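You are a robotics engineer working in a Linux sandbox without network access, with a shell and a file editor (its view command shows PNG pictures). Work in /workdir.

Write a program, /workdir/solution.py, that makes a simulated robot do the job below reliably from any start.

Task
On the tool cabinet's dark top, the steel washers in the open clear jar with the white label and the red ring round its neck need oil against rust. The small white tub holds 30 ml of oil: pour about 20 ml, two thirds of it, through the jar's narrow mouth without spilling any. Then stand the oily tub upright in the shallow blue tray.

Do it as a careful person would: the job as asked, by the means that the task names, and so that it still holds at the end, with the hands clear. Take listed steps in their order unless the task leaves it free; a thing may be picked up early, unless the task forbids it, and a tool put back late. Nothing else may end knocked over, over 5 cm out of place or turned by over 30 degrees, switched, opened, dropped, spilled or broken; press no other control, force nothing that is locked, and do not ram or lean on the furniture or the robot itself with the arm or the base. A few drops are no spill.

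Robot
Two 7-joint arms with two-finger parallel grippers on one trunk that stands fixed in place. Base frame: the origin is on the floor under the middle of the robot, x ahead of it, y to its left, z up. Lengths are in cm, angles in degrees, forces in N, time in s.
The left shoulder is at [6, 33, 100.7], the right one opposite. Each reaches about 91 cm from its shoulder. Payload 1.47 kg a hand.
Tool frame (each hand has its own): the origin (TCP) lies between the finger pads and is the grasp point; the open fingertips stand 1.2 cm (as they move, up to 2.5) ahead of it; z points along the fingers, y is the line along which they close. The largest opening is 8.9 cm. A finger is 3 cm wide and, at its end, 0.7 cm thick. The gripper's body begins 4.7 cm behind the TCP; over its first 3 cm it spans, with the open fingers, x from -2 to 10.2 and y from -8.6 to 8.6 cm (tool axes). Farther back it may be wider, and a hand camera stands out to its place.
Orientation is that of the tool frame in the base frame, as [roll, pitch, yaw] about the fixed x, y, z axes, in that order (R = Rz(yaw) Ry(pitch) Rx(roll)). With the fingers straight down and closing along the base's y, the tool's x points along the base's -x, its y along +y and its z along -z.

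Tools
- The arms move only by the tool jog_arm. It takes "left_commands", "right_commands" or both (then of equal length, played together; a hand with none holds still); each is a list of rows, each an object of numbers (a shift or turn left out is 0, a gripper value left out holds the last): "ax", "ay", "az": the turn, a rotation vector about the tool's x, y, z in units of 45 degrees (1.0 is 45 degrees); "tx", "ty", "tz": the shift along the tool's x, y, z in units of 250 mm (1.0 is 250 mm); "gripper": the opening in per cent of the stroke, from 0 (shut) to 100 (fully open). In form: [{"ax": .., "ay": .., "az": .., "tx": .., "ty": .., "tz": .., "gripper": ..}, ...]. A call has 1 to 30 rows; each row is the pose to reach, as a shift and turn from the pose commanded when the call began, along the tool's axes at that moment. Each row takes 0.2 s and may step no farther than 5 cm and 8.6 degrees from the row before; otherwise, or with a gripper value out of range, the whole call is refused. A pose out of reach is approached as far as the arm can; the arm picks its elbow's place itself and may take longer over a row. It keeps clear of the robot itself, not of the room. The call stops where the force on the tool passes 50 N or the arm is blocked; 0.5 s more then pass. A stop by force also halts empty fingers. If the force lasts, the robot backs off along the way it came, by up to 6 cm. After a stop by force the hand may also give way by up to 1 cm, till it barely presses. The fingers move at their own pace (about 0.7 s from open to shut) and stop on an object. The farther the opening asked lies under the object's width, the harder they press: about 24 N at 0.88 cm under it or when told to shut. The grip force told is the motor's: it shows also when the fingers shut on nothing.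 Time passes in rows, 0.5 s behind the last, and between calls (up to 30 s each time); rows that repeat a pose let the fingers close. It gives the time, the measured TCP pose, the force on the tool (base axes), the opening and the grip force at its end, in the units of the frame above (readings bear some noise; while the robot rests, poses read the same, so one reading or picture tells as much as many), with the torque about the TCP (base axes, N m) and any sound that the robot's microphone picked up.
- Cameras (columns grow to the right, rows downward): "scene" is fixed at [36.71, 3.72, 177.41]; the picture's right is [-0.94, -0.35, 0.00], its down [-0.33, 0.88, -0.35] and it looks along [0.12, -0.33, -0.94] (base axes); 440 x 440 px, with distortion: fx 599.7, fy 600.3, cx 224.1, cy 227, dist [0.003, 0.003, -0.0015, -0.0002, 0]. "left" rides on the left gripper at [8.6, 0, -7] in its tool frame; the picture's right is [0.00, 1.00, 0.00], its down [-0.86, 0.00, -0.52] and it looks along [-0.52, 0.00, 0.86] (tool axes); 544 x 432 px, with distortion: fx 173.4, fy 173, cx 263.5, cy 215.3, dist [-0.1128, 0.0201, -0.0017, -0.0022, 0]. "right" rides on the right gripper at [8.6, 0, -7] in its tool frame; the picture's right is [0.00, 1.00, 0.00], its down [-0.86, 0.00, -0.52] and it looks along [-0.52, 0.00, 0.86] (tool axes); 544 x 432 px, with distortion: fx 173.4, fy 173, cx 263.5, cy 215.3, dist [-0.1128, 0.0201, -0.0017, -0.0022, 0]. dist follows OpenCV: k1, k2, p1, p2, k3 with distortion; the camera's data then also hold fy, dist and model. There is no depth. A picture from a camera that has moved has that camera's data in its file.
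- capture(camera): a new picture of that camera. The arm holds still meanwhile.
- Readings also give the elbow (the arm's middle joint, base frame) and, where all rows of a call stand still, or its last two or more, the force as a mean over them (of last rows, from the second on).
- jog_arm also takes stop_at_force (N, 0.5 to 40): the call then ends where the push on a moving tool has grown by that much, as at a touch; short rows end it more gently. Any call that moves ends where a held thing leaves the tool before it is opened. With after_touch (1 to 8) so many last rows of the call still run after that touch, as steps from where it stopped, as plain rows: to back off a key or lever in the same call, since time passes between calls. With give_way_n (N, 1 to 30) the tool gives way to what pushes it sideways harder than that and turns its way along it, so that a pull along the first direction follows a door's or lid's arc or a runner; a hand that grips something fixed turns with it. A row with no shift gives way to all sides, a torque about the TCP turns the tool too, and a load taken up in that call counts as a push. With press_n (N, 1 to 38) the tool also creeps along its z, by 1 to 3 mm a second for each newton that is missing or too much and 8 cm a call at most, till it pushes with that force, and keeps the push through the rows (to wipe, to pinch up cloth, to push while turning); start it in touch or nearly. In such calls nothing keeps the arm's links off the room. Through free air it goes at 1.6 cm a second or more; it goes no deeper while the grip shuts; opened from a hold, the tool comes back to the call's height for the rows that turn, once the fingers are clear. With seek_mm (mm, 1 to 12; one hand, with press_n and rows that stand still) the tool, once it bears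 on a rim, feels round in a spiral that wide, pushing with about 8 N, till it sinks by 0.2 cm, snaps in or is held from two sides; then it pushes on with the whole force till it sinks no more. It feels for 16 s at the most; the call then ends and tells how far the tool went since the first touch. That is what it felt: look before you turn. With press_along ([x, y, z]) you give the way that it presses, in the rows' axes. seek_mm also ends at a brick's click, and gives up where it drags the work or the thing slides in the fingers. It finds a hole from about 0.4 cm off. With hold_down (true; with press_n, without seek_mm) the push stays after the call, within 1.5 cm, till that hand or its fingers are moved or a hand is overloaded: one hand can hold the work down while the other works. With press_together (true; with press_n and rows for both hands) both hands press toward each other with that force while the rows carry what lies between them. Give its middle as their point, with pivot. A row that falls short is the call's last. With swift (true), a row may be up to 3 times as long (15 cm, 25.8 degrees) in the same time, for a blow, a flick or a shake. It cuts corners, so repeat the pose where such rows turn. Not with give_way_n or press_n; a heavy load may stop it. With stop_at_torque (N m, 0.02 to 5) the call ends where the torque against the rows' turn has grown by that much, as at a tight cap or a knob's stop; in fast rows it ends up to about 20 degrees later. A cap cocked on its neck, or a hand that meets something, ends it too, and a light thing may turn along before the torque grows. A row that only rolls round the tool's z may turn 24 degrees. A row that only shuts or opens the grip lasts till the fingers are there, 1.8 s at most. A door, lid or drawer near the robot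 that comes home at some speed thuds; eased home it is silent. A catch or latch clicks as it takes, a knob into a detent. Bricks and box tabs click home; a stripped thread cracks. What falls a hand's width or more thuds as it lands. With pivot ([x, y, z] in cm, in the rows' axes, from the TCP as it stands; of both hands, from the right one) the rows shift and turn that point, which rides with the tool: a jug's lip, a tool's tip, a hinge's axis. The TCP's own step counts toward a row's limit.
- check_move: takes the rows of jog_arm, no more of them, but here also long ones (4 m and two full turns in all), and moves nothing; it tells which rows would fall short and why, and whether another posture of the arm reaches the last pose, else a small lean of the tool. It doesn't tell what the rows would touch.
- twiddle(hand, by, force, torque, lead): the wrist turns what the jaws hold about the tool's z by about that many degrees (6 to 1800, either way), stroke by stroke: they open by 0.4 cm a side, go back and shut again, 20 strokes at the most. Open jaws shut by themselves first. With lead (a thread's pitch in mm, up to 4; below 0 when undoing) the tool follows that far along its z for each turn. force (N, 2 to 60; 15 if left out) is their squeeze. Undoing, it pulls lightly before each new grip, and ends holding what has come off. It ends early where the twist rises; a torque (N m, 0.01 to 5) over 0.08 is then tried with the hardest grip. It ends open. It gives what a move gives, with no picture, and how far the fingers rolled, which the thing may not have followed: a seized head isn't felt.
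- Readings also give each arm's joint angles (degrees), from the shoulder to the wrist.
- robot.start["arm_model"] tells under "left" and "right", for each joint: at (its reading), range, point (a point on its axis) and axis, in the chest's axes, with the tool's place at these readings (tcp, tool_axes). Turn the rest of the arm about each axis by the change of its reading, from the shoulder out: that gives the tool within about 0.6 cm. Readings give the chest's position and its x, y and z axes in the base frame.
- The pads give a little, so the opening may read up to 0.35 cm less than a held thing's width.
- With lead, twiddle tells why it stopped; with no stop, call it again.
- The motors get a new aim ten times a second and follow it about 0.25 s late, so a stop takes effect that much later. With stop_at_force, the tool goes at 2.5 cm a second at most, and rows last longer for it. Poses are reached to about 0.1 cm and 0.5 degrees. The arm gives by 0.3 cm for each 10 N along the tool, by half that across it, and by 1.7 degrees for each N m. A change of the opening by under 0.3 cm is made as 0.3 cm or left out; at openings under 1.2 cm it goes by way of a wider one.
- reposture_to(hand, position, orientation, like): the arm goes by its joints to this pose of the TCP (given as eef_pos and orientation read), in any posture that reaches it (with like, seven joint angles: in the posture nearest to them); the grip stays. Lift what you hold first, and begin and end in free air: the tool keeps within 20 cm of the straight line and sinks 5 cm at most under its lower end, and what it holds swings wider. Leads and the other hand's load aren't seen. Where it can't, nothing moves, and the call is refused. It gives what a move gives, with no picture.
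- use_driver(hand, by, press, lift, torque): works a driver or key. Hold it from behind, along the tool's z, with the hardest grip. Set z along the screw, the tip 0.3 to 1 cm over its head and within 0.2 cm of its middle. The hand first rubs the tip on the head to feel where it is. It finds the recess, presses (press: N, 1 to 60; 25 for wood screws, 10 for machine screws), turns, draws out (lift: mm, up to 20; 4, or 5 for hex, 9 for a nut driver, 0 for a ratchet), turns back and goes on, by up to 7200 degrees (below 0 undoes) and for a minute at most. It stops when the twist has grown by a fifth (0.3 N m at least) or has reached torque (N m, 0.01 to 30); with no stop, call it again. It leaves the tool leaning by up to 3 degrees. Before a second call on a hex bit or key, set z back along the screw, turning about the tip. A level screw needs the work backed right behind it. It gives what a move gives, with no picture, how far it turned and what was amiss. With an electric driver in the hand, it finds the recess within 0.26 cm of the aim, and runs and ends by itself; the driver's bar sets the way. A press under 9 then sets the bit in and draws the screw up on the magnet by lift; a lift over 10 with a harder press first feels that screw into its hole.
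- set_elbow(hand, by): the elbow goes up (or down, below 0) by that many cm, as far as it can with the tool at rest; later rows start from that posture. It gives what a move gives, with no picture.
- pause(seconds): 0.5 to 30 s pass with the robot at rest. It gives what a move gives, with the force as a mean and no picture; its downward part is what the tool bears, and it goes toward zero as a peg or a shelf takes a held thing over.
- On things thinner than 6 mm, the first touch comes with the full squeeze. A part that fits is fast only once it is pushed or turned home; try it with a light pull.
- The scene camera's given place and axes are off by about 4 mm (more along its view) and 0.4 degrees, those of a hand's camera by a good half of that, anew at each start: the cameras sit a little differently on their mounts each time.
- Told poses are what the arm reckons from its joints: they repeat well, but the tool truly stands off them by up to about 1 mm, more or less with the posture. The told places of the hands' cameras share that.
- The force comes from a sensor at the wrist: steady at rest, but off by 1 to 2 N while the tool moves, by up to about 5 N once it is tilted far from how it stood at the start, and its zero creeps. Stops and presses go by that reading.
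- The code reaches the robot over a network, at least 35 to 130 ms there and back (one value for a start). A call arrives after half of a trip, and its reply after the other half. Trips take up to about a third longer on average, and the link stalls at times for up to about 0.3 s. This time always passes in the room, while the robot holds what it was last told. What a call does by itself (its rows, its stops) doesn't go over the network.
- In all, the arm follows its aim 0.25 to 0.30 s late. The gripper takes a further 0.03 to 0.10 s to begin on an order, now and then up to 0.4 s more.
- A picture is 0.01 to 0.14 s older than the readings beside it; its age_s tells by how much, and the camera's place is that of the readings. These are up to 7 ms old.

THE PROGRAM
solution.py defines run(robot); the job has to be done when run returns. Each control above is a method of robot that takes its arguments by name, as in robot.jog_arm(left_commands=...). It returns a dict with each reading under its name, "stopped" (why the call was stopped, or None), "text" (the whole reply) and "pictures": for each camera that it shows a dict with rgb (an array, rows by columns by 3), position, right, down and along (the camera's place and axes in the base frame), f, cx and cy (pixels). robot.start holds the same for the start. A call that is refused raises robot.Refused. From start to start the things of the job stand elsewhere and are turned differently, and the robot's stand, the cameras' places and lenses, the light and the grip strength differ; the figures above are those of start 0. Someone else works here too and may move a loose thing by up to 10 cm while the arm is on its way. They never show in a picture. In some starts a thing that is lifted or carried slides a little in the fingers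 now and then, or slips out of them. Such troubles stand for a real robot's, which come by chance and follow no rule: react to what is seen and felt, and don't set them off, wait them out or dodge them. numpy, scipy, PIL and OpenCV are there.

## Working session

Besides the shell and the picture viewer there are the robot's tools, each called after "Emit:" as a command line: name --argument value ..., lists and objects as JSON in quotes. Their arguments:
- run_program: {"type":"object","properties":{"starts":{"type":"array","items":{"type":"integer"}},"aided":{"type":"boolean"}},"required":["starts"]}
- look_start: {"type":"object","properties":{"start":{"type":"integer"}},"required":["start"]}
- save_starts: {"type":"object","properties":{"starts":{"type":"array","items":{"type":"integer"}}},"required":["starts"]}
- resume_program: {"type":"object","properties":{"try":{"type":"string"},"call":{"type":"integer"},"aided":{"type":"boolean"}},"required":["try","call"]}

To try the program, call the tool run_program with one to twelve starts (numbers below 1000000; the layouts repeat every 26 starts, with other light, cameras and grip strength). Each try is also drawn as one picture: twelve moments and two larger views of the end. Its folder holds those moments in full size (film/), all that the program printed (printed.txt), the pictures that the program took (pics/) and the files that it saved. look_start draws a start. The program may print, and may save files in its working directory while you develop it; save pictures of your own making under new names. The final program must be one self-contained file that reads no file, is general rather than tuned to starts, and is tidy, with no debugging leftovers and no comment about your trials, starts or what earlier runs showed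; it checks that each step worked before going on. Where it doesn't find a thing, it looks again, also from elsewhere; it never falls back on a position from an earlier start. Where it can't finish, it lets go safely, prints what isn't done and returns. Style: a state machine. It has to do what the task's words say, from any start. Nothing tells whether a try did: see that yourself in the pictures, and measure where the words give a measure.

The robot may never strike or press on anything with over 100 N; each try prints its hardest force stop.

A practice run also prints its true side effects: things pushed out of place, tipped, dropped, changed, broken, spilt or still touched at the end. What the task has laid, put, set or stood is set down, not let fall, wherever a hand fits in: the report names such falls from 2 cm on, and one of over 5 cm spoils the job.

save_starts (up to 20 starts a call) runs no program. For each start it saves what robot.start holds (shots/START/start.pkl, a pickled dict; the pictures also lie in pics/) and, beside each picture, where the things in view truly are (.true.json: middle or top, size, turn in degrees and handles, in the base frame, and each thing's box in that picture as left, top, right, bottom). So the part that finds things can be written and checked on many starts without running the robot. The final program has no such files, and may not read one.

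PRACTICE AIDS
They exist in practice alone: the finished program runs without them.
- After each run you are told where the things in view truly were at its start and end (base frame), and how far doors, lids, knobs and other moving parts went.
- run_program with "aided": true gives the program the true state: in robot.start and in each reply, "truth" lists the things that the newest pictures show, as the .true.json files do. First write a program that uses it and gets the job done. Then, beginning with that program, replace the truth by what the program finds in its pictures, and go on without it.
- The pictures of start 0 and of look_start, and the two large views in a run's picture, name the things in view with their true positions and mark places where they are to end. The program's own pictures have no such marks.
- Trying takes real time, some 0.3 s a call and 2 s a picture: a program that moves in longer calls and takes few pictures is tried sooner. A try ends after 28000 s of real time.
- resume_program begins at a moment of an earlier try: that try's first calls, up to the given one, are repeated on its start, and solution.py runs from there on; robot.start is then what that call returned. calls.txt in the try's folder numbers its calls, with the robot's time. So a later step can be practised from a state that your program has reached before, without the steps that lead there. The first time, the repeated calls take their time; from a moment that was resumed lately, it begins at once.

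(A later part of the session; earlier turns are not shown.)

Emit:
resume_program --try "027_start104" --call 36 --aided true

```text
start 104: the program ran to its end; ended at 108 s after 12 calls; force stops 0; side effects: spilled 4 ml or g; spilled 4 ml, and the words allow no drop; washer tub is still touched; something was spilt; picture: runs/048_start104/film.png
truly, at the start (base frame, cm): tub middle [57.0, -33.5, 87.2], turned 166.0 degrees; washer jar middle [49.9, -22.6, 89.6], turned 68.0 degrees; parts tray middle [62.0, -11.3, 85.9], turned -82.0 degrees; spray bottle trigger middle [69.5, -30.5, 107.5], turned to -0.0 degrees (shut 0.0, open 20.0); washer middle [48.8, -22.8, 85.5], turned 68.0 degrees; washer middle [50.6, -23.5, 85.5], turned 68.0 degrees; washer middle [50.3, -21.5, 85.5], turned 68.0 degrees; jar lid middle [61.0, 2.0, 85.7], turned -90.0 degrees; spray bottle middle [70.7, -34.0, 98.5], turned -70.0 degrees
truly, at the end (base frame, cm): tub middle [50.2, -27.4, 96.9], turned -130.0 degrees; washer jar middle [49.9, -22.6, 89.6], turned 68.0 degrees; parts tray middle [62.0, -11.3, 85.9], turned -82.0 degrees; spray bottle trigger middle [69.5, -30.5, 107.5], turned to -0.0 degrees (shut 0.0, open 20.0); spray bottle middle [70.7, -34.0, 98.5], turned -70.0 degrees; top tool cabinet drawer middle [58.8, -10.0, 75.3], slid to 0.0 (shut 0.0, open 37.5); sponge middle [77.7, -22.0, 86.6]; jar lid middle [61.0, 2.0, 85.7], turned -90.0 degrees; second tool cabinet drawer middle [58.8, -10.0, 64.4], slid to 0.0 (shut 0.0, open 37.5); supply amps knob middle [73.8, 8.9, 91.0], turned to -45.0 degrees (shut -45.0, open 45.0)
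truly, parts that move: spray bottle trigger turns from 0 (shut) to 20 (open) degrees: -0 at the start, -0 to -0 on the way, -0 at the end; top tool cabinet drawer slides from 0 (shut) to 375 (open) mm: 0 at the start, 0 to 0 on the way, 0 at the end; second tool cabinet drawer slides from 0 (shut) to 375 (open) mm: 0 at the start, 0 to 0 on the way, 0 at the end; supply amps knob turns from -45 (shut) to 45 (open) degrees: -45 at the start, -45 to -45 on the way, -45 at the end
{'fwd': -0.6, 'h': 1.8, 'step': 0.15} True dt 43.3 [-13.8  -5.3  16.3 121.1  15.   64.8 -97.1] [ -8.3  -2.4  26.  116.7 -16.6  70.6 -69.4] [ 0.5  0.5 -0.4]
```

Emit:
resume_program --try "027_start104" --call 36 --aided true

```text
start 104: the program ran to its end; ended at 107 s after 12 calls; force stops 0; side effects: spilled 2 ml, and the words allow no drop; washer tub is still touched; picture: runs/049_start104/film.png
truly, at the start (base frame, cm): tub middle [57.0, -33.5, 87.2], turned 166.0 degrees; washer jar middle [49.9, -22.6, 89.6], turned 68.0 degrees; parts tray middle [62.0, -11.3, 85.9], turned -82.0 degrees; spray bottle trigger middle [69.5, -30.5, 107.5], turned to -0.0 degrees (shut 0.0, open 20.0); washer middle [48.8, -22.8, 85.5], turned 68.0 degrees; washer middle [50.6, -23.5, 85.5], turned 68.0 degrees; washer middle [50.3, -21.5, 85.5], turned 68.0 degrees; jar lid middle [61.0, 2.0, 85.7], turned -90.0 degrees; spray bottle middle [70.7, -34.0, 98.5], turned -70.0 degrees
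truly, at the end (base frame, cm): tub middle [50.2, -27.3, 98.5], turned -130.0 degrees; washer jar middle [49.9, -22.6, 89.6], turned 68.0 degrees; parts tray middle [62.0, -11.3, 85.9], turned -82.0 degrees; spray bottle trigger middle [69.5, -30.5, 107.5], turned to -0.0 degrees (shut 0.0, open 20.0); spray bottle middle [70.7, -34.0, 98.5], turned -70.0 degrees; top tool cabinet drawer middle [58.8, -10.0, 75.3], slid to 0.0 (shut 0.0, open 37.5); sponge middle [77.7, -22.0, 86.6]; jar lid middle [61.0, 2.0, 85.7], turned -90.0 degrees; second tool cabinet drawer middle [58.8, -10.0, 64.4], slid to 0.0 (shut 0.0, open 37.5); supply amps knob middle [73.8, 8.9, 91.0], turned to -45.0 degrees (shut -45.0, open 45.0)
truly, parts that move: spray bottle trigger turns from 0 (shut) to 20 (open) degrees: -0 at the start, -0 to -0 on the way, -0 at the end; top tool cabinet drawer slides from 0 (shut) to 375 (open) mm: 0 at the start, 0 to 0 on the way, 0 at the end; second tool cabinet drawer slides from 0 (shut) to 375 (open) mm: 0 at the start, 0 to 0 on the way, 0 at the end; supply amps knob turns from -45 (shut) to 45 (open) degrees: -45 at the start, -45 to -45 on the way, -45 at the end
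{'fwd': -0.6, 'h': 3.45, 'step': 0.15} True dt 43.3 [-14.   -6.1  16.3 119.1  14.9  67.5 -96.6] [ -8.7  -3.   26.3 114.6 -16.1  72.9 -70.1] [0.7 0.2 0.1]
```

```bash
cd /workdir; cat src/p0.py src/p1.py
```

```text
"""Pour two thirds of the oil from the white tub into the washer jar, then stand the tub in the blue tray.

The right arm does the job; the left one is only moved out of the way.
Lengths are in cm, angles in degrees, volumes in ml, places in the base frame.
"""
from collections import Counter

import cv2
import numpy as np
from scipy import ndimage, optimize
from scipy.spatial.transform import Rotation

UP = np.array([0.0, 0.0, 1.0])

# Sizes of the things.
TOP = 85.0                      # height of the cabinet
WALL_GAP = 7.0                  # room between the cabinet's right edge and the wall
TUB_RADIUS, TUB_HEIGHT = 3.5, 4.5
JAR_RADIUS, JAR_HEIGHT = 3.0, 9.3
RING_RADIUS, RING_HEIGHT = 2.33, 7.8
TRAY_SIZE, TRAY_HEIGHT = (15.0, 11.0), 1.8


class Trouble(Exception):
    """A step that cannot be made to work."""


# ---------------------------------------------------------------- geometry

def level(azimuth):
    """The horizontal unit vector with this azimuth."""
    a = np.radians(azimuth)
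    return np.stack([np.cos(a), np.sin(a), np.zeros_like(a)], -1)


def turn(axis, angle):
    return Rotation.from_rotvec(np.asarray(axis) * np.radians(angle)).as_matrix()


def tool_axes(heading, lean):
    """Fingers lean from straight down toward the heading, with the camera ahead and above."""
    return turn(UP, heading) @ turn([0, 1, 0], -lean) @ np.diag([1.0, -1.0, -1.0])


def azimuth_of(vector):
    return float(np.degrees(np.arctan2(vector[1], vector[0])))


def apart(a, b):
    """Horizontal distance."""
    return float(np.hypot(a[0] - b[0], a[1] - b[1]))


def spokes(normal, count):
    """Unit vectors spread evenly round the normal."""
    first = np.cross(normal, np.eye(3)[np.argmin(np.abs(normal))])
    first /= np.linalg.norm(first)
    a = np.linspace(0, 2 * np.pi, count, endpoint=False)[:, None]
    return np.cos(a) * first + np.sin(a) * np.cross(normal, first)


# ---------------------------------------------------------------- seeing

class View:
    """One picture with its camera, white-balanced and split into the colours that matter."""

    def __init__(self, picture):
        self.place = np.array(picture['position'], float)
        u, _, v = np.linalg.svd(np.column_stack([picture['right'], picture['down'], picture['along']]))
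        self.axes = u @ v
        self.focal = np.array([picture['f'], picture.get('fy', picture['f'])], float)
        self.middle = np.array([picture['cx'], picture['cy']], float)
        self.dist = np.array(picture.get('dist', np.zeros(5)), float)
        rgb = picture['rgb'].astype(np.float32)
        high, low = rgb.max(2), rgb.min(2)
        neutral = rgb[(high < 240) & (low > 25) & (high - low < 0.25 * high)]
        if len(neutral) > 500:
            rgb = rgb / np.median(neutral / neutral.mean(1, keepdims=True), 0)
        r, g, b = np.moveaxis(rgb, 2, 0)
        self.grey = rgb.mean(2)
        self.bright, self.white = rgb.max(2), rgb.min(2)
        self.red = (r - g - np.abs(g - b)) / (r + 30)
        self.blue = (b - np.maximum(r, 2 * g - b)) / (b + 20)
        self.yellow = (np.minimum(r, g) - b) / (g + 10)
        self.olive = (2 * g - r - b) / (self.grey + 10)

    def pixels(self, points):
        """Where the points show in the picture; far outside it if the camera does not face them."""
        q = (np.asarray(points, float) - self.place) @ self.axes
        depth = np.maximum(q[..., 2], 1e-3)
        x, y = q[..., 0] / depth, q[..., 1] / depth
        k1, k2, p1, p2, k3 = self.dist
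        r2 = x * x + y * y
        gain = 1 + r2 * (k1 + r2 * (k2 + r2 * k3))
        bent = np.stack([x * gain + 2 * p1 * x * y + p2 * (r2 + 2 * x * x),
                         y * gain + p1 * (r2 + 2 * y * y) + 2 * p2 * x * y], -1)
        return np.where((r2 < 5)[..., None], bent * self.focal + self.middle, -100.0)

    def sample(self, image, points, outside=0.0):
        uv = self.pixels(points)
        return ndimage.map_coordinates(image, [uv[..., 1], uv[..., 0]], order=1, cval=outside)

    def onto_plane(self, points, origin, normal):
        """Slide the points along their lines of sight onto a plane."""
        rays = points - self.place
        return self.place + rays * ((origin - self.place) @ normal / (rays @ normal))[..., None]


class Grid:
    """A horizontal raster over the space in front of the robot."""

    def __init__(self, step, x=(35.0, 105.0), y=(-62.0, 32.0)):
        self.step = step
        self.xy = np.stack(np.meshgrid(np.arange(*x, step), np.arange(*y, step), indexing='ij'), -1)

    def at(self, z):
        return np.dstack([self.xy, np.full(self.xy.shape[:2], z)])

    def round_each(self, image, radius, count=16):
        """For every cell, the image's values on a circle round it."""
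        return np.stack([cv2.warpAffine(image, np.array([[1, 0, dy], [0, 1, dx]]), image.shape[::-1],
                                        flags=cv2.INTER_LINEAR | cv2.WARP_INVERSE_MAP)
                         for dx, dy, _ in spokes(UP, count) * radius / self.step])

    def peak(self, score, z):
        cell = np.unravel_index(np.argmax(score), score.shape)
        return np.r_[self.xy[cell], z], float(score[cell])


FINE, COARSE = Grid(0.3), Grid(1.0)


def ring_score(view):
    """High where a thin red circle of the ring's size lies at the ring's height; a red disc scores nothing."""
    red = np.clip(view.sample(view.red, FINE.at(TOP + RING_HEIGHT)), 0, 0.3)
    band = np.percentile(FINE.round_each(ndimage.maximum_filter(red, 2), RING_RADIUS), 25, axis=0)
    return band - FINE.round_each(red, 1.0, 8).mean(0) - FINE.round_each(red, 3.5, 8).mean(0)


def tub_score(view):
    """High where a bright colourless rim of the tub's size stands out round something yellow."""
    points = FINE.at(TOP + TUB_HEIGHT)
    white = np.log(view.sample(view.white, points) + 10)
    yellow = np.clip(view.sample(view.yellow, points), 0, 0.4)
    contrast = FINE.round_each(white, TUB_RADIUS - 0.3) - FINE.round_each(white, TUB_RADIUS + 0.7)
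    rim = np.percentile(contrast, (25, 50), axis=0).mean(0)
    oil = ndimage.uniform_filter(yellow, 11) - np.median(FINE.round_each(yellow, TUB_RADIUS), axis=0)
    return np.clip(rim, 0, 1) * np.clip(oil / 0.1, 0, 1)


def slope_along(values, steps, blur):
    """The slope of each row of values, smoothed over about `blur` cm."""
    return np.gradient(ndimage.gaussian_filter1d(values, blur / (steps[1] - steps[0]), axis=1), steps, axis=1)


def fit_circle(view, centre, radius, find_offsets, spans):
    """Fit the place of a level circle of known size; gives it and the share of its length that agrees."""
    out = spokes(UP, 60)
    share = 0.0
    for span in spans:
        steps = np.linspace(-span, span, 41)
        offsets, good = find_offsets(centre + out[:, None] * (radius + steps)[:, None], steps)
        if good.sum() < 20:
            return centre, 0.0
        seen = (centre + out * (radius + offsets)[:, None])[good]

        def misfit(c):
            return np.linalg.norm(view.onto_plane(seen, c, UP) - c, axis=1) - radius

        centre = optimize.least_squares(misfit, centre, loss='cauchy', f_scale=span / 8).x
        share = np.sum(np.abs(misfit(centre)) < 0.12) / len(out)
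    return centre, share


def fit_ring(view, guess):
    def middle_of_red(points, steps):
        red = view.sample(view.red, points)
        peak = red.max(1, keepdims=True)
        weight = np.clip(red - 0.4 * peak, 0, None) + 1e-9
        return weight @ steps / weight.sum(1), peak[:, 0] > max(0.06, 0.4 * np.percentile(peak, 75))

    return fit_circle(view, guess, RING_RADIUS, middle_of_red, (1.0, 0.7, 0.7))


def fit_rim(view, guess):
    def outer_edge(points, steps):
        white = view.sample(view.white, points)
        fall = -slope_along(white, steps, 0.05) / (white.max(1, keepdims=True) + 10)
        return steps[fall.argmax(1)], fall.max(1) > 0.5

    return fit_circle(view, guess, TUB_RADIUS, outer_edge, (0.9, 0.45, 0.3))


def find_circle(view, score, least, height, fit):
    """The foot of the thing whose circle, at this height over the top, best bears out a peak of the score."""
    best, best_share = None, 0.65
    for _ in range(6):
        guess, strength = FINE.peak(score, TOP + height)
        if strength < least:
            break
        score = np.where(np.linalg.norm(FINE.xy - guess[:2], axis=2) < 1.5, 0, score)
        centre, share = fit(guess)
        if share > best_share and abs(centre[2] - guess[2]) < 0.5 + 0.05 * (view.place[2] - guess[2]):
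            best, best_share = view.onto_plane(centre, guess, UP) - height * UP, share
    return best


def find_jar(view):
    return find_circle(view, ring_score(view), 0.05, RING_HEIGHT, lambda guess: fit_ring(view, guess))


def find_tub(view):
    return find_circle(view, tub_score(view), 0.18, TUB_HEIGHT, lambda guess: fit_rim(view, guess))


def find_tray(view):
    """The middle and the long side's azimuth of a blue rectangle of the tray's size, or None."""
    blue = view.sample(view.blue, FINE.at(TOP + TRAY_HEIGHT - 0.5)) > 0.25
    labels, count = ndimage.label(ndimage.binary_opening(blue))
    if not count:
        return None
    largest = FINE.xy[labels == 1 + np.argmax(np.bincount(labels.ravel())[1:])]
    middle, size, angle = cv2.minAreaRect(largest.astype(np.float32))
    excess = np.sort(size)[::-1] - TRAY_SIZE
    if excess.min() < -1.0 or excess.max() > 3.0:
        return None
    return np.r_[middle, TOP, angle if size[0] > size[1] else angle + 90]


def bare_top(view, seeds):
    """Mask of the dark top: the smooth, colourless, darkish stretch of the picture that holds the seeds."""
    soft = np.log(cv2.GaussianBlur(view.grey, (0, 0), 1.2) + 12)
    shades = view.sample(soft, seeds, np.nan)
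    if np.isfinite(shades).sum() < 20:
        return np.zeros(soft.shape, bool)
    shade = np.nanpercentile(shades, 35)
    tint = cv2.GaussianBlur(view.bright / (view.grey + 12), (0, 0), 1.2)
    uv = np.round(view.pixels(seeds[shades < shade + 0.2])).astype(int)
    slope = np.hypot(*np.gradient(soft))
    grain = np.clip(2.5 * np.median(slope[uv[:, 1], uv[:, 0]]), 0.04, 0.055)
    plain = (slope < grain) & (soft < shade + 0.9) & (tint < 1.0)
    labels, _ = ndimage.label(ndimage.binary_opening(plain, np.ones((3, 3))))
    hits = np.bincount(labels[uv[:, 1], uv[:, 0]])
    return ndimage.binary_closing(np.isin(labels, 1 + np.flatnonzero(hits[1:] >= 0.15 * len(uv))), np.ones((4, 4)))


class Room:
    """What the hand must keep off: the wall, and whatever hides the top in all views."""

    LAYERS = 36

    def __init__(self, views, tub, jar):
        cells = COARSE.at(TOP)
        space = cells[:, :, None] + np.arange(self.LAYERS)[:, None] * UP
        free = np.zeros(space.shape[:3], bool)
        seeds = np.concatenate([thing + spokes(UP, 24) * r for thing in (tub, jar) for r in (6, 9, 12)])
        sightings = np.zeros(cells.shape[:2], int)
        for view in views:
            top = bare_top(view, seeds)
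            sightings += view.sample(top.astype(float), cells) > 0.5
            free |= view.sample((top | (view.blue > 0.25)).astype(float), space) > 0.5
        bare = COARSE.xy[sightings >= 2]
        if len(bare) < 300:
            raise Trouble('the top of the cabinet does not show')
        front, right = np.minimum(np.percentile(bare, 1.0, axis=0) - 1.5, np.minimum(tub, jar)[:2] - 4.0)
        self.wall = right - WALL_GAP
        standing = ~free & (np.cumsum(free, 2) <= 0.25 * np.arange(self.LAYERS))
        standing &= ((cells[..., 0] > front + 3) & (cells[..., 1] > right + 3))[..., None]
        for thing in (tub, jar):
            standing[np.linalg.norm(COARSE.xy - thing[:2], axis=2) < 6.5] = False
        standing = ndimage.binary_opening(standing, np.ones((3, 3, 2)))
        self.distance = ndimage.distance_transform_edt(~standing) - 0.5

    def clearance(self, points):
        index = np.moveaxis(points - COARSE.at(TOP)[0, 0], -1, 0)
        return ndimage.map_coordinates(self.distance, index, order=1, cval=50.0)
```

```bash
cd /workdir; cat src/p3.py src/p4.py
```

```text
# ---------------------------------------------------------------- the held tub

# The rim shows as rings of light and shade. For each of their edges on the far and on the near side: its radius, and
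# whether the picture gets lighter (1), darker (-1) or either (0) outward across it.
FAR_EDGES, NEAR_EDGES = ((3.13, 1), (3.38, -1)), ((2.87, -1), (3.135, 1), (3.5, 0))
RIM_QUORUM = 55                     # of about 100 points on these edges, so many must fit
BOWL = 3.1, 2.42, 4.6               # the tub's inside: its radius at the top and at the floor, and its depth
GAUGE_GAIN, GAUGE_MARGIN = 1.04, 1.9  # the oil's thin margin shows no colour


def rim_probes(view, axis):
    """For points along the rim's edges, clear of the fingers: the way outward, the radius and the sense."""
    rows = np.array([(*out, *edge) for out in spokes(axis, 72) if abs(out @ view.axes[:, 1]) > 0.4
                     for edge in (NEAR_EDGES if out @ view.axes[:, 1] > 0 else FAR_EDGES)])
    return rows[:, :3], rows[:, 3], rows[:, 4]


def likeliest_rim(view, guess, axis):
    """The place near the guess where the picture best shows the rim's edges, and how well; it hardly slides up."""
    step, reach, half = 0.06, 25, 100
    plane, offsets = spokes(axis, 4)[:2], np.arange(-half, half + 1)
    patch = guess + step * np.stack(np.meshgrid(offsets, offsets, indexing='ij'), -1) @ plane
    change = np.stack(np.gradient(ndimage.gaussian_filter(np.log(view.sample(view.grey, patch) + 10), 1.0), step), -1)
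    change /= np.linalg.norm(change, axis=2, keepdims=True) + 0.4
    oily = ndimage.gaussian_filter(view.sample(view.olive, patch), 1.5) > 0.18
    change[ndimage.binary_dilation(oily, iterations=3)] = 0
    outs, radii, senses = rim_probes(view, axis)
    scales, size = np.arange(0.78, 1.2, 0.012), 2 * reach + 1
    score = np.zeros((len(scales), size, size))
    for out, radius, sense in zip(outs @ plane.T, radii, senses):
        match = (sense * (change @ out) if sense else 0.7 * np.abs(change @ out)) / len(outs)
        for k, (i, j) in enumerate(np.round(half - reach + np.outer(scales, out) * radius / step).astype(int)):
            score[k] += match[i:i + size, j:j + size]
    window = slice(half - reach, half + reach + 1)
    places = view.place + (patch[window, window] - view.place) / scales[:, None, None, None]
    doubt = 0.04 * np.linalg.norm(places - guess, axis=3) + 0.25 * np.clip((places - guess) @ axis - 0.5, 0, None)
    best = np.unravel_index(np.argmax(score - doubt), score.shape)
    return places[best], score[best]


def rim_edges(view, rim, axis):
    """Points whose lines of sight meet the two outer edges of the rim, each with the radius of its edge."""
    outs, radii, senses = rim_probes(view, axis)
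    steps = np.linspace(-0.15, 0.15, 31)
    points = rim + outs[:, None] * (radii[:, None] + steps)[..., None]
    rise = slope_along(np.log(view.sample(view.grey, points) + 10), steps, 0.04)
    match = np.where(senses[:, None] == 0, np.abs(rise), senses[:, None] * rise)
    best = match.argmax(1)
    good = (match.max(1) > 0.4) & (best > 0) & (best < len(steps) - 1) & (radii > 3)
    return points[good, best[good]], radii[good]


def off_rim(view, edges, rim, axis):
    points, radii = edges
    return np.linalg.norm(view.onto_plane(points, rim, axis) - rim, axis=1) - radii


def oil_edge(view, rim, axis):
    """Points whose lines of sight meet the edge of the oil; None if no oil shows."""
    out, radii = spokes(axis, 60), np.arange(0.0, 2.9, 0.03)
    opening = rim + out[:, None] * radii[:, None]
    olive = view.sample(view.olive, opening)
    wall, oil = np.median(olive[:, -5:]), np.percentile(olive, 85)
    if oil - wall < 0.08:
        return None
    middle = np.average(opening.reshape(-1, 3), axis=0, weights=((olive > (wall + oil) / 2) * radii).ravel())
    radii = np.arange(0.3, 3.1, 0.02)
    rays = middle + out[:, None] * radii[:, None]
    inside = np.linalg.norm(rays - rim, axis=2) < 3.0
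    rough = np.cumsum((view.sample(view.olive, rays) - wall - 0.35 * (oil - wall)) * inside, 1).argmax(1)
    colour = ndimage.gaussian_filter1d(view.sample((view.olive - wall) * (view.grey + 10), rays), 0.5, 0, mode='wrap')
    fall = -slope_along(colour, radii, 0.07) * inside * (np.abs(radii - radii[rough, None]) < 0.3)
    return middle + out * radii[fall.argmax(1), None]


def off_bowl(view, shore, rim, axis, surface):
    """How far each point of the oil's edge is from the tub's inside, with the oil's surface at this height."""
    offset = view.onto_plane(shore, surface * UP, UP) - rim
    depth = -offset @ axis
    off_wall = np.linalg.norm(offset + depth[:, None] * axis, axis=1) - bowl_radius(depth)
    return np.maximum(off_wall, (depth - BOWL[2]) / max(0.2, np.hypot(*axis[:2])))


def bowl_radius(depth):
    return BOWL[0] + (BOWL[1] - BOWL[0]) * depth / BOWL[2]


def oil_volume(rim, axis, surface):
    depth = np.linspace(0, BOWL[2], 121)[1::2]
    radius = bowl_radius(depth)
    chord = np.clip((rim[2] - depth * axis[2] - surface) / (np.hypot(*axis[:2]) + 1e-6) / radius, -1, 1)
    areas = radius ** 2 * (np.arccos(chord) - chord * np.sqrt(1 - chord ** 2))
    return GAUGE_GAIN * BOWL[2] * areas.mean() + GAUGE_MARGIN


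def find_held_rim(view, guess, axis):
    """The middle of the held tub's rim, or None."""
    rim, score = likeliest_rim(view, guess, axis)
    if score < 0.42:
        return None
    for loss in ('soft_l1', 'cauchy'):
        edges = rim_edges(view, rim, axis)
        rim = optimize.least_squares(lambda c: off_rim(view, edges, c, axis), rim, loss=loss, f_scale=0.04).x
    return rim if np.sum(np.abs(off_rim(view, edges, rim, axis)) < 0.07) >= RIM_QUORUM else None


def gauge(view, rim, axis):
    """Fit the tilted tub to its rim and to the level oil's edge: its rim, axis and oil volume, or None."""
    shore = oil_edge(view, rim, axis)
    if shore is None:
        return None

    def unpack(x):
        leaning = axis + x[3:5] @ spokes(axis, 4)[:2]
        return x[:3], leaning / np.linalg.norm(leaning), x[5]

    def misfit(x, edges):
        return np.r_[off_rim(view, edges, *unpack(x)[:2]), off_bowl(view, shore, *unpack(x))]

    surface = min(rim[2] - np.arange(1.0, 5.5, 0.1), key=lambda z: np.abs(off_bowl(view, shore, rim, axis, z)).sum())
    x = np.r_[rim, 0.0, 0.0, surface]
    for loss in ('soft_l1', 'soft_l1', 'cauchy'):
        edges = rim_edges(view, *unpack(x)[:2])
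        x = optimize.least_squares(misfit, x, args=(edges,), loss=loss, f_scale=0.04).x
    rim_errors, shore_errors = np.split(np.abs(misfit(x, edges)), [-len(shore)])
    if np.sum(rim_errors < 0.07) < RIM_QUORUM or np.mean(shore_errors < 0.12) < 0.55:
        return None
    return *unpack(x)[:2], oil_volume(*unpack(x))


def tray_in_place(view, tray, pose, hold):
    """Whether the blue that shows round the held tub and the hand agrees with the tray's known place."""
    points = FINE.at(TOP + TRAY_HEIGHT - 0.5)
    offset = np.abs((points - tray[:3]) @ turn(UP, tray[3]))[..., :2] - np.array(TRAY_SIZE) / 2
    outside = offset.max(2)
    points, outside = points[outside < 10], outside[outside < 10]
    rim, axis = hold.tub(pose)
    in_sight = np.linalg.norm(view.onto_plane(points, rim, axis) - rim, axis=1) > TUB_RADIUS + 0.3
    rays = (points - view.place) / np.linalg.norm(points - view.place, axis=1, keepdims=True)
    for *centre, radius in hand_spheres(2 * TUB_RADIUS):
        toward = pose[0] + pose[1] @ centre - view.place
        if np.linalg.norm(toward) > radius + 2:
            in_sight &= (np.linalg.norm(np.cross(rays, toward), axis=1) > radius + 0.4) | (rays @ toward < 0)
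    blue = view.sample(view.blue, points)
    stray = np.sum((blue > 0.3) & (outside > 1.5)) * FINE.step ** 2
    bare = np.sum((blue <= 0.2) & in_sight & (outside < -1.0)) * FINE.step ** 2
    return stray < 4 and bare < 8


# ---------------------------------------------------------------- moving

class Hand:
    """Moves one hand through poses in the base frame and keeps its latest readings."""

    def __init__(self, robot, side):
        self.robot, self.side, self.reading = robot, side, robot.start

    def read(self, name):
        return np.array(self.reading[f'{self.side}_{name}'], float)

    @property
    def pose(self):
        return self.read('eef_pos'), Rotation.from_euler('xyz', self.read('orientation'), degrees=True).as_matrix()

    def jog(self, rows, **options):
        self.reading = self.robot.jog_arm(**{f'{self.side}_commands': rows}, **options)
        return not self.reading['stopped']

    def play(self, poses, **options):
        """One row for each pose; false if the arm was stopped."""
        for first in range(0, len(poses), 30):
            place, axes = self.pose
            rows = [np.r_[axes.T @ (p - place) / 25, Rotation.from_matrix(axes.T @ a).as_rotvec(degrees=True) / 45]
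                    for p, a in poses[first:first + 30]]
            if not self.jog([dict(zip(('tx', 'ty', 'tz', 'ax', 'ay', 'az'), row.tolist())) for row in rows], **options):
                return False
        return True

    def move(self, pose, pace=1.8, swing=3.5, **options):
        """Go straight to a pose, easing in and out; true if the hand got there."""
        start = self.pose
        angle = np.degrees(Rotation.from_matrix(start[1].T @ pose[1]).magnitude())
        count = int(max(2, np.ceil(np.linalg.norm(pose[0] - start[0]) / pace), np.ceil(angle / swing)))
        t = np.arange(1, count + 1) / count
        return self.play(between(start, pose, t * t * (3 - 2 * t)), **options) and self.is_at(pose)

    def is_at(self, pose):
        place, axes = self.pose
        return np.linalg.norm(pose[0] - place) < 0.8 and Rotation.from_matrix(axes.T @ pose[1]).magnitude() < 0.07

    def reposture(self, pose, like):
        angles = Rotation.from_matrix(pose[1]).as_euler('xyz', degrees=True)
        self.reading = self.robot.reposture_to(hand=self.side, position=pose[0].tolist(), orientation=angles.tolist(),
                                               like=list(map(float, like)))
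        return not self.reading['stopped']

    def grip(self, gap):
        self.jog([{'gripper': min(100.0, gap / 0.089)}])

    def wait(self, seconds):
        self.reading = self.robot.pause(seconds=seconds)


# ---------------------------------------------------------------- the job

READY = np.array([50.0, -25.0, 112.0]), tool_axes(0, 35)
POSTURES = np.array([[-16, -34, 24, 134, 13, 43, 1], [-37, -41, 38, 133, 32, 48, -13],
                     [-51, -50, 45, 131, 46, 56, -23], [-63, -60, 48, 130, 58, 67, -30]], float)
LOOKOUTS = [(50, -18, 112), (50, -2, 112), (50, -32, 112), (45, -10, 108), (54, -18, 116), (45, -30, 108)]
LEFT_PARK = np.array([32.0, 32.0, 120.0])
OPEN_GAP, RELEASE_GAP, SQUEEZE_GAP = 8.4, 8.1, 5.6
MOVED = 1.5                     # a thing seen farther than this from where it was calls for a new plan
SLID, MAX_REGRIPS = 1.0, 2      # a tub that has slid farther than this in the fingers is set down and taken anew
FILL, SHARE, LEEWAY = 30.0, 2 / 3, 2.5
DRY_TILT, ML_PER_DEGREE = 71.8, 1.0     # tilted by t, the tub holds back (DRY_TILT - t) * ML_PER_DEGREE
AXIS_NOISE = 0.035              # of the gauged axis, in radians


class Job:
    """A state machine: each state is a method that does one step, checks it and returns the next state."""

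    MAX_VISITS = 8

    def __init__(self, robot):
        self.robot = robot
        self.hand = Hand(robot, 'right')
        self.planner = Planner(robot.start)
        self.tub = self.jar = self.tray = self.room = None
        self.overview = {}          # where the scene camera last saw the things
        self.hold = None            # set while the tub is in the hand
        self.heading = 0.0          # of the hand while the tub is upright
        self.way = None             # the chosen Pour
        self.spot = None            # where the tub is to be set down
        self.fill = FILL            # what the tub held at first
        self.left = None            # what it holds, once pouring has begun
        self.extra_tilt = 0.0       # what this hold has proved to need over the reckoned tilt
        self.reached = 0.0          # the tilt that the last pour got to
        self.visits = Counter()
        self.poured = self.placed = False

    def run(self):
        state = self.make_room
        try:
            while state:
                self.visits[state] += 1
                if self.visits[state] > self.MAX_VISITS:
                    raise Trouble(f'the step "{state.__name__}" keeps failing')
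                state = state()
        except Exception as reason:
            print(f'Giving up: {reason}.')
            self.let_go()
        self.report()

    # ---- helpers

    def view(self, camera):
        return View(self.robot.capture(camera=camera)['pictures'][camera])

    def note(self, view, before=()):
        """Find the things in the view and take over their places, save those that it showed just so before."""
        finders = dict(jar=find_jar, tray=find_tray) if self.hold else dict(tub=find_tub, jar=find_jar, tray=find_tray)
        seen = {name: place for name, find in finders.items() if (place := find(view)) is not None}
        for name, place in seen.items():
            if name not in before or np.abs(place - before[name]).max() > 0.5:
                setattr(self, name, place)
        return seen

    def look(self):
        """Look with both cameras. The scene camera is the less exact, so it counts only where it shows a change."""
        seen = self.note(self.view('scene'), self.overview)
        self.overview.update(seen)
        return {**seen, **self.note(self.view('right'))}

    def go(self, pose, **options):
        if not self.hand.move(pose, **options) and not self.lost():
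            raise Trouble(f'the arm did not get through ({self.hand.reading["stopped"] or "out of reach"})')

    def choose(self, ways, extra, gap, joints=None):
        joints = self.hand.read('joint angles') if joints is None else joints
        return self.planner.choose(joints, ways, extra, hand_spheres(gap), self.room, self.jar)

    def lost(self):
        """Whether the tub should be in the hand and is not."""
        return self.hold is not None and not SQUEEZE_GAP + 0.3 < self.hand.read('finger_gap') < 2 * TUB_RADIUS + 0.5

    def tub_in_tray(self):
        offset = np.abs(turn(UP, -self.tray[3]) @ (self.tub - self.tray[:3]))[:2]
        return bool(np.all(offset < np.array(TRAY_SIZE) / 2 - 2.5))

    def rise(self):
        """Go straight up till the hand and its load clear the jar."""
        pose = self.hand.pose
        missing = TOP + CARRY_HEIGHT + GRIP_HEIGHT - pose[0][2]
        if missing > 0.3:
            self.go(raised(pose, missing), pace=1.0)

    def measure_hold(self, view):
        """Update where the tub sits in the hand; false if it does not show there."""
        pose = self.hand.pose
        rim = find_held_rim(view, *self.hold.tub(pose))
        if rim is not None:
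            self.hold = Hold(pose[1].T @ (rim - pose[0]), self.hold.axis)
        return rim is not None

    def check_hold(self, view):
        """The state that mends a lost or insecure hold, or None if the job can go on."""
        if self.lost():
            return self.recover
        secure = self.measure_hold(view) and np.linalg.norm(self.hold.rim - Hold().rim) < SLID
        return None if secure or self.poured or self.visits[self.regrip] >= MAX_REGRIPS else self.regrip

    def measure_fill(self, view):
        """From the full, tilted tub: how much it holds and how far it has turned in the fingers."""
        pose = self.hand.pose
        reading = gauge(view, *self.hold.tub(pose))
        if reading is None or abs(reading[2] - FILL) > FILL / 4:
            return False
        rim, axis, self.fill = reading
        slip = pose[1].T @ axis - self.hold.axis
        trust = slip @ slip / (slip @ slip + AXIS_NOISE ** 2)
        axis = self.hold.axis + trust * slip
        rim = self.hold.rim + trust * (pose[1].T @ (rim - pose[0]) - self.hold.rim)
        self.hold = Hold(rim, axis / np.linalg.norm(axis))
        return True

    def bring_over(self, spots, costs):
        """Carry the tub over the best of the spots, with the hand turned clear of the jar and the clutter."""
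        options = [(spot, self.planner.bearing(spot) + yaw, cost)
                   for spot, cost in zip(spots, costs) for yaw in range(-90, 91, 10)]
        above = [self.hold.upright(spot + CARRY_HEIGHT * UP, heading) for spot, heading, _ in options]
        ways = [[self.hand.pose, pose, raised(pose, -CARRY_HEIGHT), pose] for pose in above]
        best, safe = self.choose(ways, [cost for *_, cost in options], RELEASE_GAP)
        if safe:
            self.spot, self.heading, _ = options[best]
            self.go(above[best])
        return safe

    def lower_to(self, height, pace=0.7):
        """Bring the tub's foot to this height over its spot; false if it met something on the way."""
        return self.hand.move(self.hold.upright(self.spot + height * UP, self.heading), pace=pace, stop_at_force=5)

    def touch_down(self):
        """Lower the tub till it meets something; true if that is at about the height of the top."""
        if self.lower_to(3.0) and self.lower_to(1.2, pace=0.4):
            sunk = self.hold.upright(self.spot - 1.3 * UP, self.heading)
            self.hand.play(between(self.hand.pose, sunk, np.arange(1, 26) / 25), stop_at_force=3)
        foot = self.hold.tub(self.hand.pose)[0][2] - TUB_HEIGHT
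        return bool(self.hand.reading['stopped']) and not self.lost() and foot < TOP + 1.3

    def release(self):
        self.hand.grip(RELEASE_GAP)
        self.hold = None
        self.rise()

    # ---- states

    def make_room(self):
        left = Hand(self.robot, 'left')
        if not left.move((LEFT_PARK, left.pose[1]), pace=3.0):
            raise Trouble('the left arm could not be moved aside')
        if not self.hand.reposture(READY, POSTURES[1]):
            raise Trouble('the right arm could not be brought over the cabinet')
        return self.survey

    def survey(self):
        """Look at the top from several places with the empty hand; from all of them if it is not the first time."""
        self.rise()
        self.tub = None
        views = [self.view('scene')]
        self.overview = self.note(views[0])
        for count, place in enumerate(LOOKOUTS, 1):
            self.go((np.array(place, float), READY[1]), pace=3.0, swing=5.0)
            views.append(self.view('right'))
            self.note(views[-1])
            missing = [name for name in ('tub', 'jar', 'tray') if getattr(self, name) is None]
            if count >= 3 and not missing and self.visits[self.survey] == 1:
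                break
        if 'tub' in missing or 'jar' in missing:
            raise Trouble(f'cannot find the {" or the ".join(missing)}')
        self.placed = self.poured and 'tray' not in missing and self.tub_in_tray()
        if self.placed:
            return None
        self.room = Room(views, self.tub, self.jar)
        return self.take_posture

    def grasp_ways(self, start):
        headings, hold = np.arange(-60.0, 76.0, 5.0), Hold()
        above = [hold.upright(self.tub + CARRY_HEIGHT * UP, heading) for heading in headings]
        ways = [[start, pose, raised(pose, -CARRY_HEIGHT), pose] for pose in above]
        return headings, ways, 0.2 * ((headings - self.planner.bearing(self.tub)) / 45) ** 2

    def take_posture(self):
        """Swing the elbow to where it leaves most room between the wall and the jar."""
        headings, ways, extra = self.grasp_ways(READY)
        count = len(POSTURES)
        best, safe = self.choose(ways * count, np.tile(extra, count), OPEN_GAP, np.repeat(POSTURES, len(ways), 0))
        if not safe:
            if self.visits[self.survey] > 1:
                raise Trouble('there is no safe way to the tub')
            return self.survey
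        self.go(READY, pace=3.0, swing=5.0)
        if not self.hand.reposture(READY, POSTURES[best // len(ways)]):
            raise Trouble('the arm was stopped while changing its posture')
        return self.reach

    def reach(self):
        """Hover over the tub and see that it and the jar are still where they were."""
        headings, ways, extra = self.grasp_ways(self.hand.pose)
        best, safe = self.choose(ways, extra, OPEN_GAP)
        if not safe:
            return self.take_posture
        self.heading = headings[best]
        self.hand.grip(OPEN_GAP)
        self.go(ways[best][1], pace=2.5, swing=5.0)
        tub, jar = self.tub, self.jar
        if 'tub' not in self.look():
            return self.survey
        return self.reach if max(apart(tub, self.tub), apart(jar, self.jar)) > MOVED else self.grasp

    def grasp(self):
        """Come down round the tub, looking once more on the way and before the fingers shut."""
        for height in (4.0, 0.0):
            tub, jar = self.tub, self.jar
            arrived = self.hand.move(Hold().upright(tub + height * UP, self.heading), pace=0.7, stop_at_force=6)
            seen = self.look() if height else self.note(self.view('right'))
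            if not arrived or 'tub' not in seen or apart(tub, self.tub) > 0.8 or apart(jar, self.jar) > MOVED:
                self.rise()
                return self.reach if 'tub' in self.look() else self.survey
        self.hand.grip(SQUEEZE_GAP)
        self.hold, self.extra_tilt = Hold(), 0.0
        return self.recover if self.lost() else self.lift

    def lift(self):
        self.rise()
        self.hand.wait(1.0)
        return self.check_hold(self.view('right')) or (self.deliver if self.poured else self.carry)

    def regrip(self):
        """The tub has slid toward the fingertips: stand it back in its old place."""
        if self.bring_over([self.tub], [0.0]) and self.touch_down():
            return self.recover
        return self.lift

    def recover(self):
        """The tub stands or has left the fingers: get clear of it and look where it is."""
        if self.lost():
            print('The fingers are empty. If the tub fell, oil may be spilt.')
        self.release()
        return self.reach if 'tub' in self.look() else self.survey

    def search(self, name):
        """Carry the tub from lookout to lookout till the named thing is seen."""
        self.rise()
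        if name in self.look():
            return
        for x, y, z in LOOKOUTS:
            headings = np.arange(-30.0, 61.0, 15.0)
            ways = [[self.hand.pose, self.hold.upright(np.array([x, y, z - GRIP_HEIGHT]), h)] for h in headings]
            best, safe = self.choose(ways, (headings / 90) ** 2, 2 * TUB_RADIUS)
            if safe:
                self.heading = headings[best]
                self.go(ways[best][1])
                if self.lost() or name in self.look():
                    return
        raise Trouble(f'cannot find the {name}')

    def carry(self):
        """Bring the upright tub up to the jar, from the side that suits the arm best."""
        self.search('jar')
        if self.lost():
            return self.recover
        hold, jar, bearing = self.hold, self.jar, self.planner.bearing(self.jar)
        pours = [Pour(bearing + yaw + side, side, bearing + np.clip(yaw, -early, early))
                 for side in (0, -15, 15, -30, 30) for yaw in range(-80, 81, 10) for early in (15, 40)]
        tilts = (AIM_TILT, 50.0, FULL_TILT, AIM_TILT)
        ways = [[self.hand.pose, p.standby(hold, jar), *(p.pose(hold, jar, t) for t in tilts), p.standby(hold, jar)]
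                for p in pours]
        best, safe = self.choose(ways, [abs(p.side) / 50 for p in pours], 6.7)
        if not safe:
            raise Trouble('there is no safe way to pour')
        self.way, self.heading = pours[best], pours[best].heading
        self.go(ways[best][1])
        self.hand.wait(1.0)
        view = self.view('right')
        self.note(view)
        return self.check_hold(view) or (self.carry if apart(jar, self.jar) > MOVED else self.aim)

    def aim(self):
        """Tilt the tub short of flowing and set its lip over the mouth, both seen in one picture."""
        for attempt in range(5):
            self.go(self.way.pose(self.hold, self.jar, AIM_TILT), pace=0.8, swing=2.0)
            self.hand.wait(1.5)
            view, jar = self.view('right'), self.jar
            if self.check_hold(view) or 'jar' not in self.note(view) or apart(jar, self.jar) > MOVED:
                break
            ready = self.left is not None or self.measure_fill(view) or attempt >= 2
            if ready and np.linalg.norm(self.way.pose(self.hold, self.jar, AIM_TILT)[0] - self.hand.pose[0]) < 0.3:
                return self.pour
        if self.lost():
            return self.recover
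        self.go(self.way.standby(self.hold, jar), pace=1.0, swing=2.5)
        return self.carry

    def tilt_tub(self, start, end, step):
        tilts = np.linspace(start, end, int(np.ceil(abs(end - start) / step)) + 1)[1:]
        return self.hand.play([self.way.pose(self.hold, self.jar, tilt) for tilt in tilts])

    def pour(self):
        """Tilt to where the tub holds back just what is to stay in it, let the oil run out, and tilt back."""
        keep = (1 - SHARE) * self.fill
        if self.tilt_tub(AIM_TILT, min(FULL_TILT, DRY_TILT - keep / ML_PER_DEGREE + self.extra_tilt), 1.0):
            self.hand.wait(3.0)
        if self.lost():
            return self.recover
        self.reached = np.degrees(np.arccos(self.hold.tub(self.hand.pose)[1][2]))
        self.tilt_tub(max(self.reached, AIM_TILT + 1), AIM_TILT, 2.5)
        return self.check_pour

    def check_pour(self):
        """Gauge what is left in the tub; if that is too much, pour again with more tilt."""
        keep = (1 - SHARE) * self.fill
        self.left = expected = min(self.fill, (DRY_TILT + self.extra_tilt - self.reached) * ML_PER_DEGREE)
        for tilt in (AIM_TILT, AIM_TILT + 5, AIM_TILT - 5):
            self.go(self.way.pose(self.hold, self.jar, tilt), pace=0.8, swing=2.0)
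            self.hand.wait(1.5)
            if self.lost():
                return self.recover
            view = self.view('right')
            reading = self.measure_hold(view) and gauge(view, *self.hold.tub(self.hand.pose))
            if reading:
                self.left = reading[2]
                break
        else:
            print('The oil left in the tub does not show; it is reckoned from the tilt.')
        if self.left > keep + LEEWAY:
            self.extra_tilt += min(self.left - expected, 10.0) / ML_PER_DEGREE
            return self.aim
        self.poured = True
        self.go(self.way.standby(self.hold, self.jar), pace=1.0, swing=2.5)
        return self.deliver

    def deliver(self):
        """Bring the tub over the tray."""
        self.search('tray')
        if self.lost():
            return self.recover
        shifts = np.array([(along, across, 0) for along in (0, -2, 2) for across in (0, -0.6, 0.6)])
        if not self.bring_over(self.tray[:3] + shifts @ turn(UP, self.tray[3]).T, np.abs(shifts) @ [0.1, 0.5, 0]):
            raise Trouble('there is no safe way to the tray')
        return self.set_down

    def set_down(self):
        """Lower the tub till it bears on the tray's floor, after seeing that the tray is still there."""
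        for height in (CARRY_HEIGHT, TRAY_HEIGHT + 2.0):
            arrived = self.lower_to(height)
            view = self.view('right')
            if self.check_hold(view):
                return self.recover
            jar = find_jar(view)
            if not arrived or not tray_in_place(view, self.tray, self.hand.pose, self.hold) or (
                    jar is not None and apart(jar, self.jar) > MOVED):
                return self.deliver
        if not self.touch_down():
            return self.recover if self.lost() else self.deliver
        self.release()
        return self.verify

    def verify(self):
        """See the tub standing inside the tray, and take the hand away."""
        if 'tub' not in self.look():
            return self.survey
        if not self.tub_in_tray():
            return self.reach
        self.placed = True
        self.go(raised(self.hand.pose, 5.0))
        return None

    # ---- the end

    def let_go(self):
        """Stand the tub back where it was picked up, if it is still held, and lift the hand clear."""
        try:
            if self.hold and not self.lost():
                self.rise()
                self.spot = self.tub
                self.lower_to(CARRY_HEIGHT)
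                self.touch_down()
            self.release()
        except (Trouble, self.robot.Refused) as reason:
            print(f'Could not get clear: {reason}.')

    def report(self):
        if self.left is None:
            print('Not done: no oil is poured into the jar.')
        else:
            right = abs(self.left - (1 - SHARE) * self.fill) < 2 * LEEWAY
            print(f'{"Done" if right else "Not done as asked"}: about {self.fill - self.left:.0f} ml '
                  f'of {self.fill:.0f} ml are poured into the jar.')
        print('Done: the tub stands in the tray.' if self.placed else 'Not done: the tub is not standing in the tray.')


def run(robot):
    Job(robot).run()
```

View /workdir/runs/047_start104/film.png

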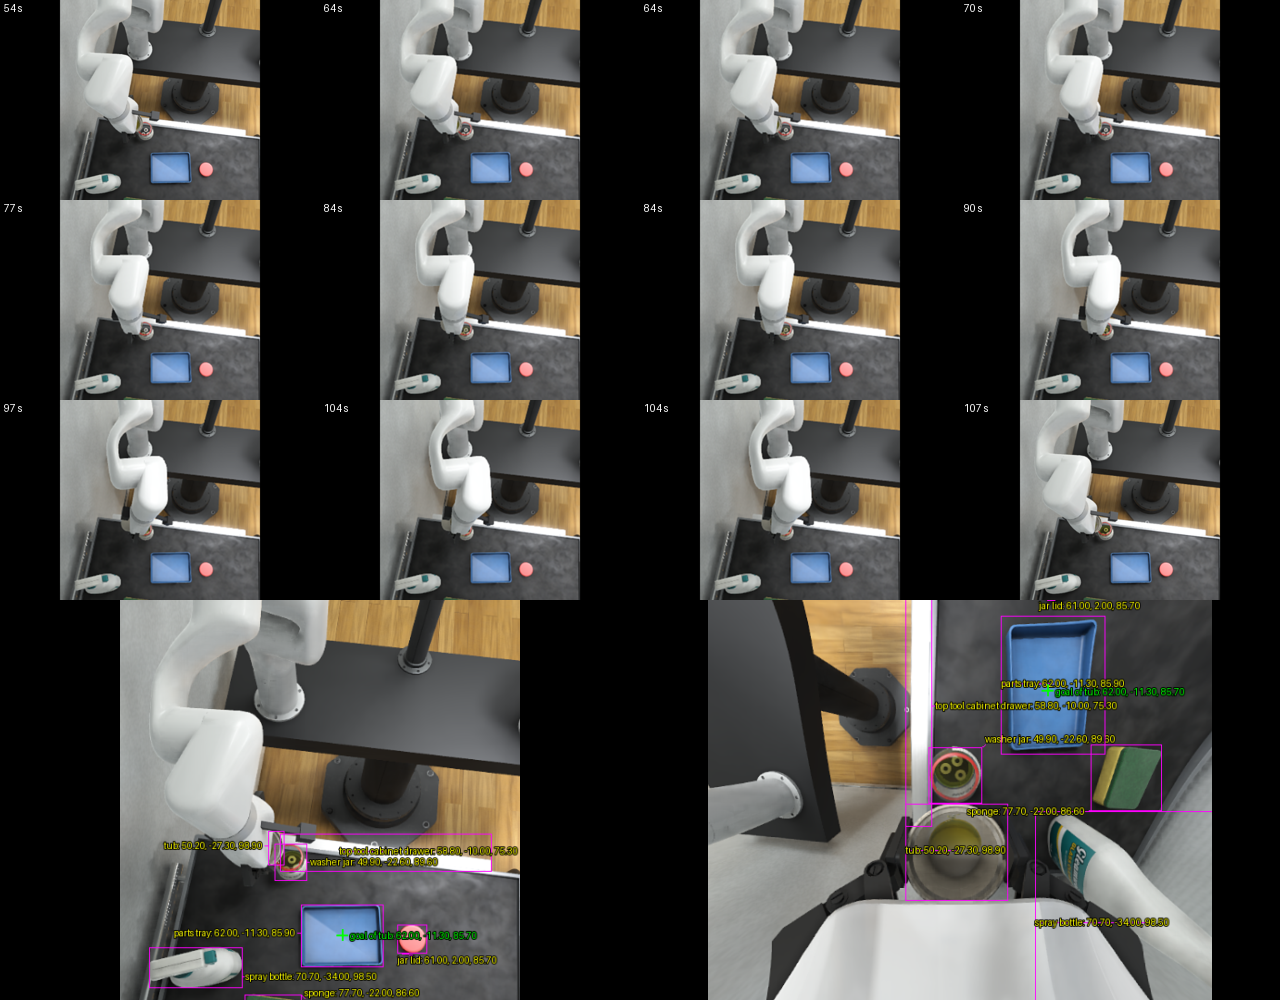

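```bash
cd /workdir/runs; for d in 028* 029* 03* 04*; do echo "$d: $(head -c 150 $d/printed.txt | head -1)"; done; ls 047_start104 047_start104/film 047_start104/pics
```

```text
028_start104: Done: about 19 ml of 30 ml are poured into the jar.
029_start112: EXP (0.3, 0, 0, 1) True fill 29.7 9.6 tilt 33
029_start113: EXP (0.6, 0, 0, 1) True fill 29.0 8.5 tilt 34
029_start114: EXP (0.9, 0, 0, 1) True fill 27.3 None tilt 33
029_start115: The fingers are empty. If the tub fell, oil may be spilt.
029_start116: EXP (-0.9, 0, 0, 1) True fill 29.8 None tilt 34
029_start117: EXP (-1.2, 0, 0, 1) True fill 29.4 9.7 tilt 32
029_start118: EXP (-1.5, 0, 0, 1) True fill 30.5 12.5 tilt 31
029_start119: EXP (-1.8, 0, 0, 1) True fill 29.9 9.0 tilt 32
030_start104: 
031_start104: 
032_start115: 
033_start104: {'fwd': 0.6, 'up': 0.7} True dt 6.4 [-13.3  -6.3  17.1 118.3  15.   68.2 -95. ] [ -7.9  -1.8  27.  113.8 -16.1  73.7 -68.9] [ 0.4  0.4 -0.1]
034_start104: time_s: 60.8
035_start104: {'fwd': 0.2, 'up': 0.7, 'step': 0.3} True dt 22.0 [-13.6  -6.3  16.8 118.2  14.9  68.4 -95.6] [ -8.3  -2.4  26.7 114.5 -15.9  72.8 -69.7] [ 0.7  0.4 -
036_start104: {'fwd': 0.2, 'up': 0.7, 'step': 3} True dt 2.7 [-13.6  -6.3  16.8 118.2  14.9  68.4 -95.6] [ -8.2  -2.4  26.9 114.4 -16.1  73.  -69.3] [ 0.8  0.5 -0.3
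037_start104: {'fwd': 0.2, 'up': 3} True dt 6.5 [-13.6  -6.6  16.5 114.6  14.5  72.5 -94.7] [ -8.5  -3.4  26.9 111.8 -15.2  75.8 -70.7] [ 0.4  0.5 -0.1]
038_start104: {'fwd': 1.3, 'up': 0.7} True dt 6.5 [-12.9  -6.3  17.5 118.3  15.1  68.  -94.2] [ -7.3  -1.6  27.2 113.6 -16.   73.6 -68. ] [ 0.8  0.4 -0.1]
039_start104: {'fwd': -0.5, 'step': 0.1} True dt 64.5 [-13.9  -6.1  16.4 119.1  14.9  67.5 -96.5] [ -8.5  -2.4  26.2 115.7 -16.2  71.5 -69.7] [0.5 0.3 0. ]
040_start104: 
041_start104: {'fwd': 0.2, 'up': 0.7, 'step': 0.1} True dt 64.4 [-13.6  -6.3  16.8 118.2  14.9  68.4 -95.6] [ -8.   -2.3  26.9 114.6 -16.5  72.7 -69.2] [ 0.4  0.4 -
042_start104: {'fwd': -0.5, 'up': 0.7, 'step': 0.1} True dt 64.4 [-14.   -6.3  16.3 118.2  14.9  68.6 -96.4] [ -8.7  -2.9  26.2 115.  -15.6  72.4 -70.3] [ 0.7  0.1 
043_start104: {'fwd': 0.2, 'step': 0.1} True dt 64.5 [-13.5  -6.2  16.8 119.2  15.   67.3 -95.8] [ -8.   -1.7  26.7 115.  -16.3  72.2 -68.9] [ 0.5  0.5 -0.2]
044_start104: {'fwd': -1.3, 'step': 0.1} True dt 64.6 [-14.4  -5.9  15.8 119.   14.8  67.6 -97.5] [ -9.   -2.9  25.7 116.4 -16.4  71.  -70.4] [0.2 0.3 0. ]
045_start104: {'fwd': -0.5, 'up': 2.5, 'step': 0.1} True dt 64.4 [-14.   -6.3  16.1 115.2  14.4  72.  -95.6] [ -8.8  -3.2  26.3 112.6 -15.2  75.1 -70.9] [ 0.5  0.3 
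046_start104: {'fwd': -0.6, 'h': 3.1, 'step': 0.15} True dt 43.3 [-13.9  -5.9  16.3 119.5  14.9  66.9 -96.7] [ -8.6  -3.2  26.1 115.4 -15.8  72.1 -70. ] [ 0.8  0.3 
047_start104: {'fwd': -0.6, 'h': 3.8, 'step': 0.15} True dt 43.3 [-14.   -6.2  16.3 118.7  14.9  68.  -96.5] [ -8.7  -3.   26.3 114.  -15.7  73.8 -71. ] [ 0.5  0.2 
048_start104: {'fwd': -0.6, 'h': 1.8, 'step': 0.15} True dt 43.3 [-13.8  -5.3  16.3 121.1  15.   64.8 -97.1] [ -8.3  -2.4  26.  116.7 -16.6  70.6 -69.4] [ 0.5  0.5 
049_start104: {'fwd': -0.6, 'h': 3.45, 'step': 0.15} True dt 43.3 [-14.   -6.1  16.3 119.1  14.9  67.5 -96.6] [ -8.7  -3.   26.3 114.6 -16.1  72.9 -70.1] [0.7 0.2 0
047_start104:
calls.txt
film
film.png
pics
printed.txt
solution.py

047_start104/film:
00_54s.png
01_64s.png
02_64s.png
03_70s.png
04_77s.png
05_84s.png
06_84s.png
07_90s.png
08_97s.png
09_104s.png
10_104s.png
11_107s.png

047_start104/pics:
046_right.json
046_right.png
047_right.json
047_right.png
```

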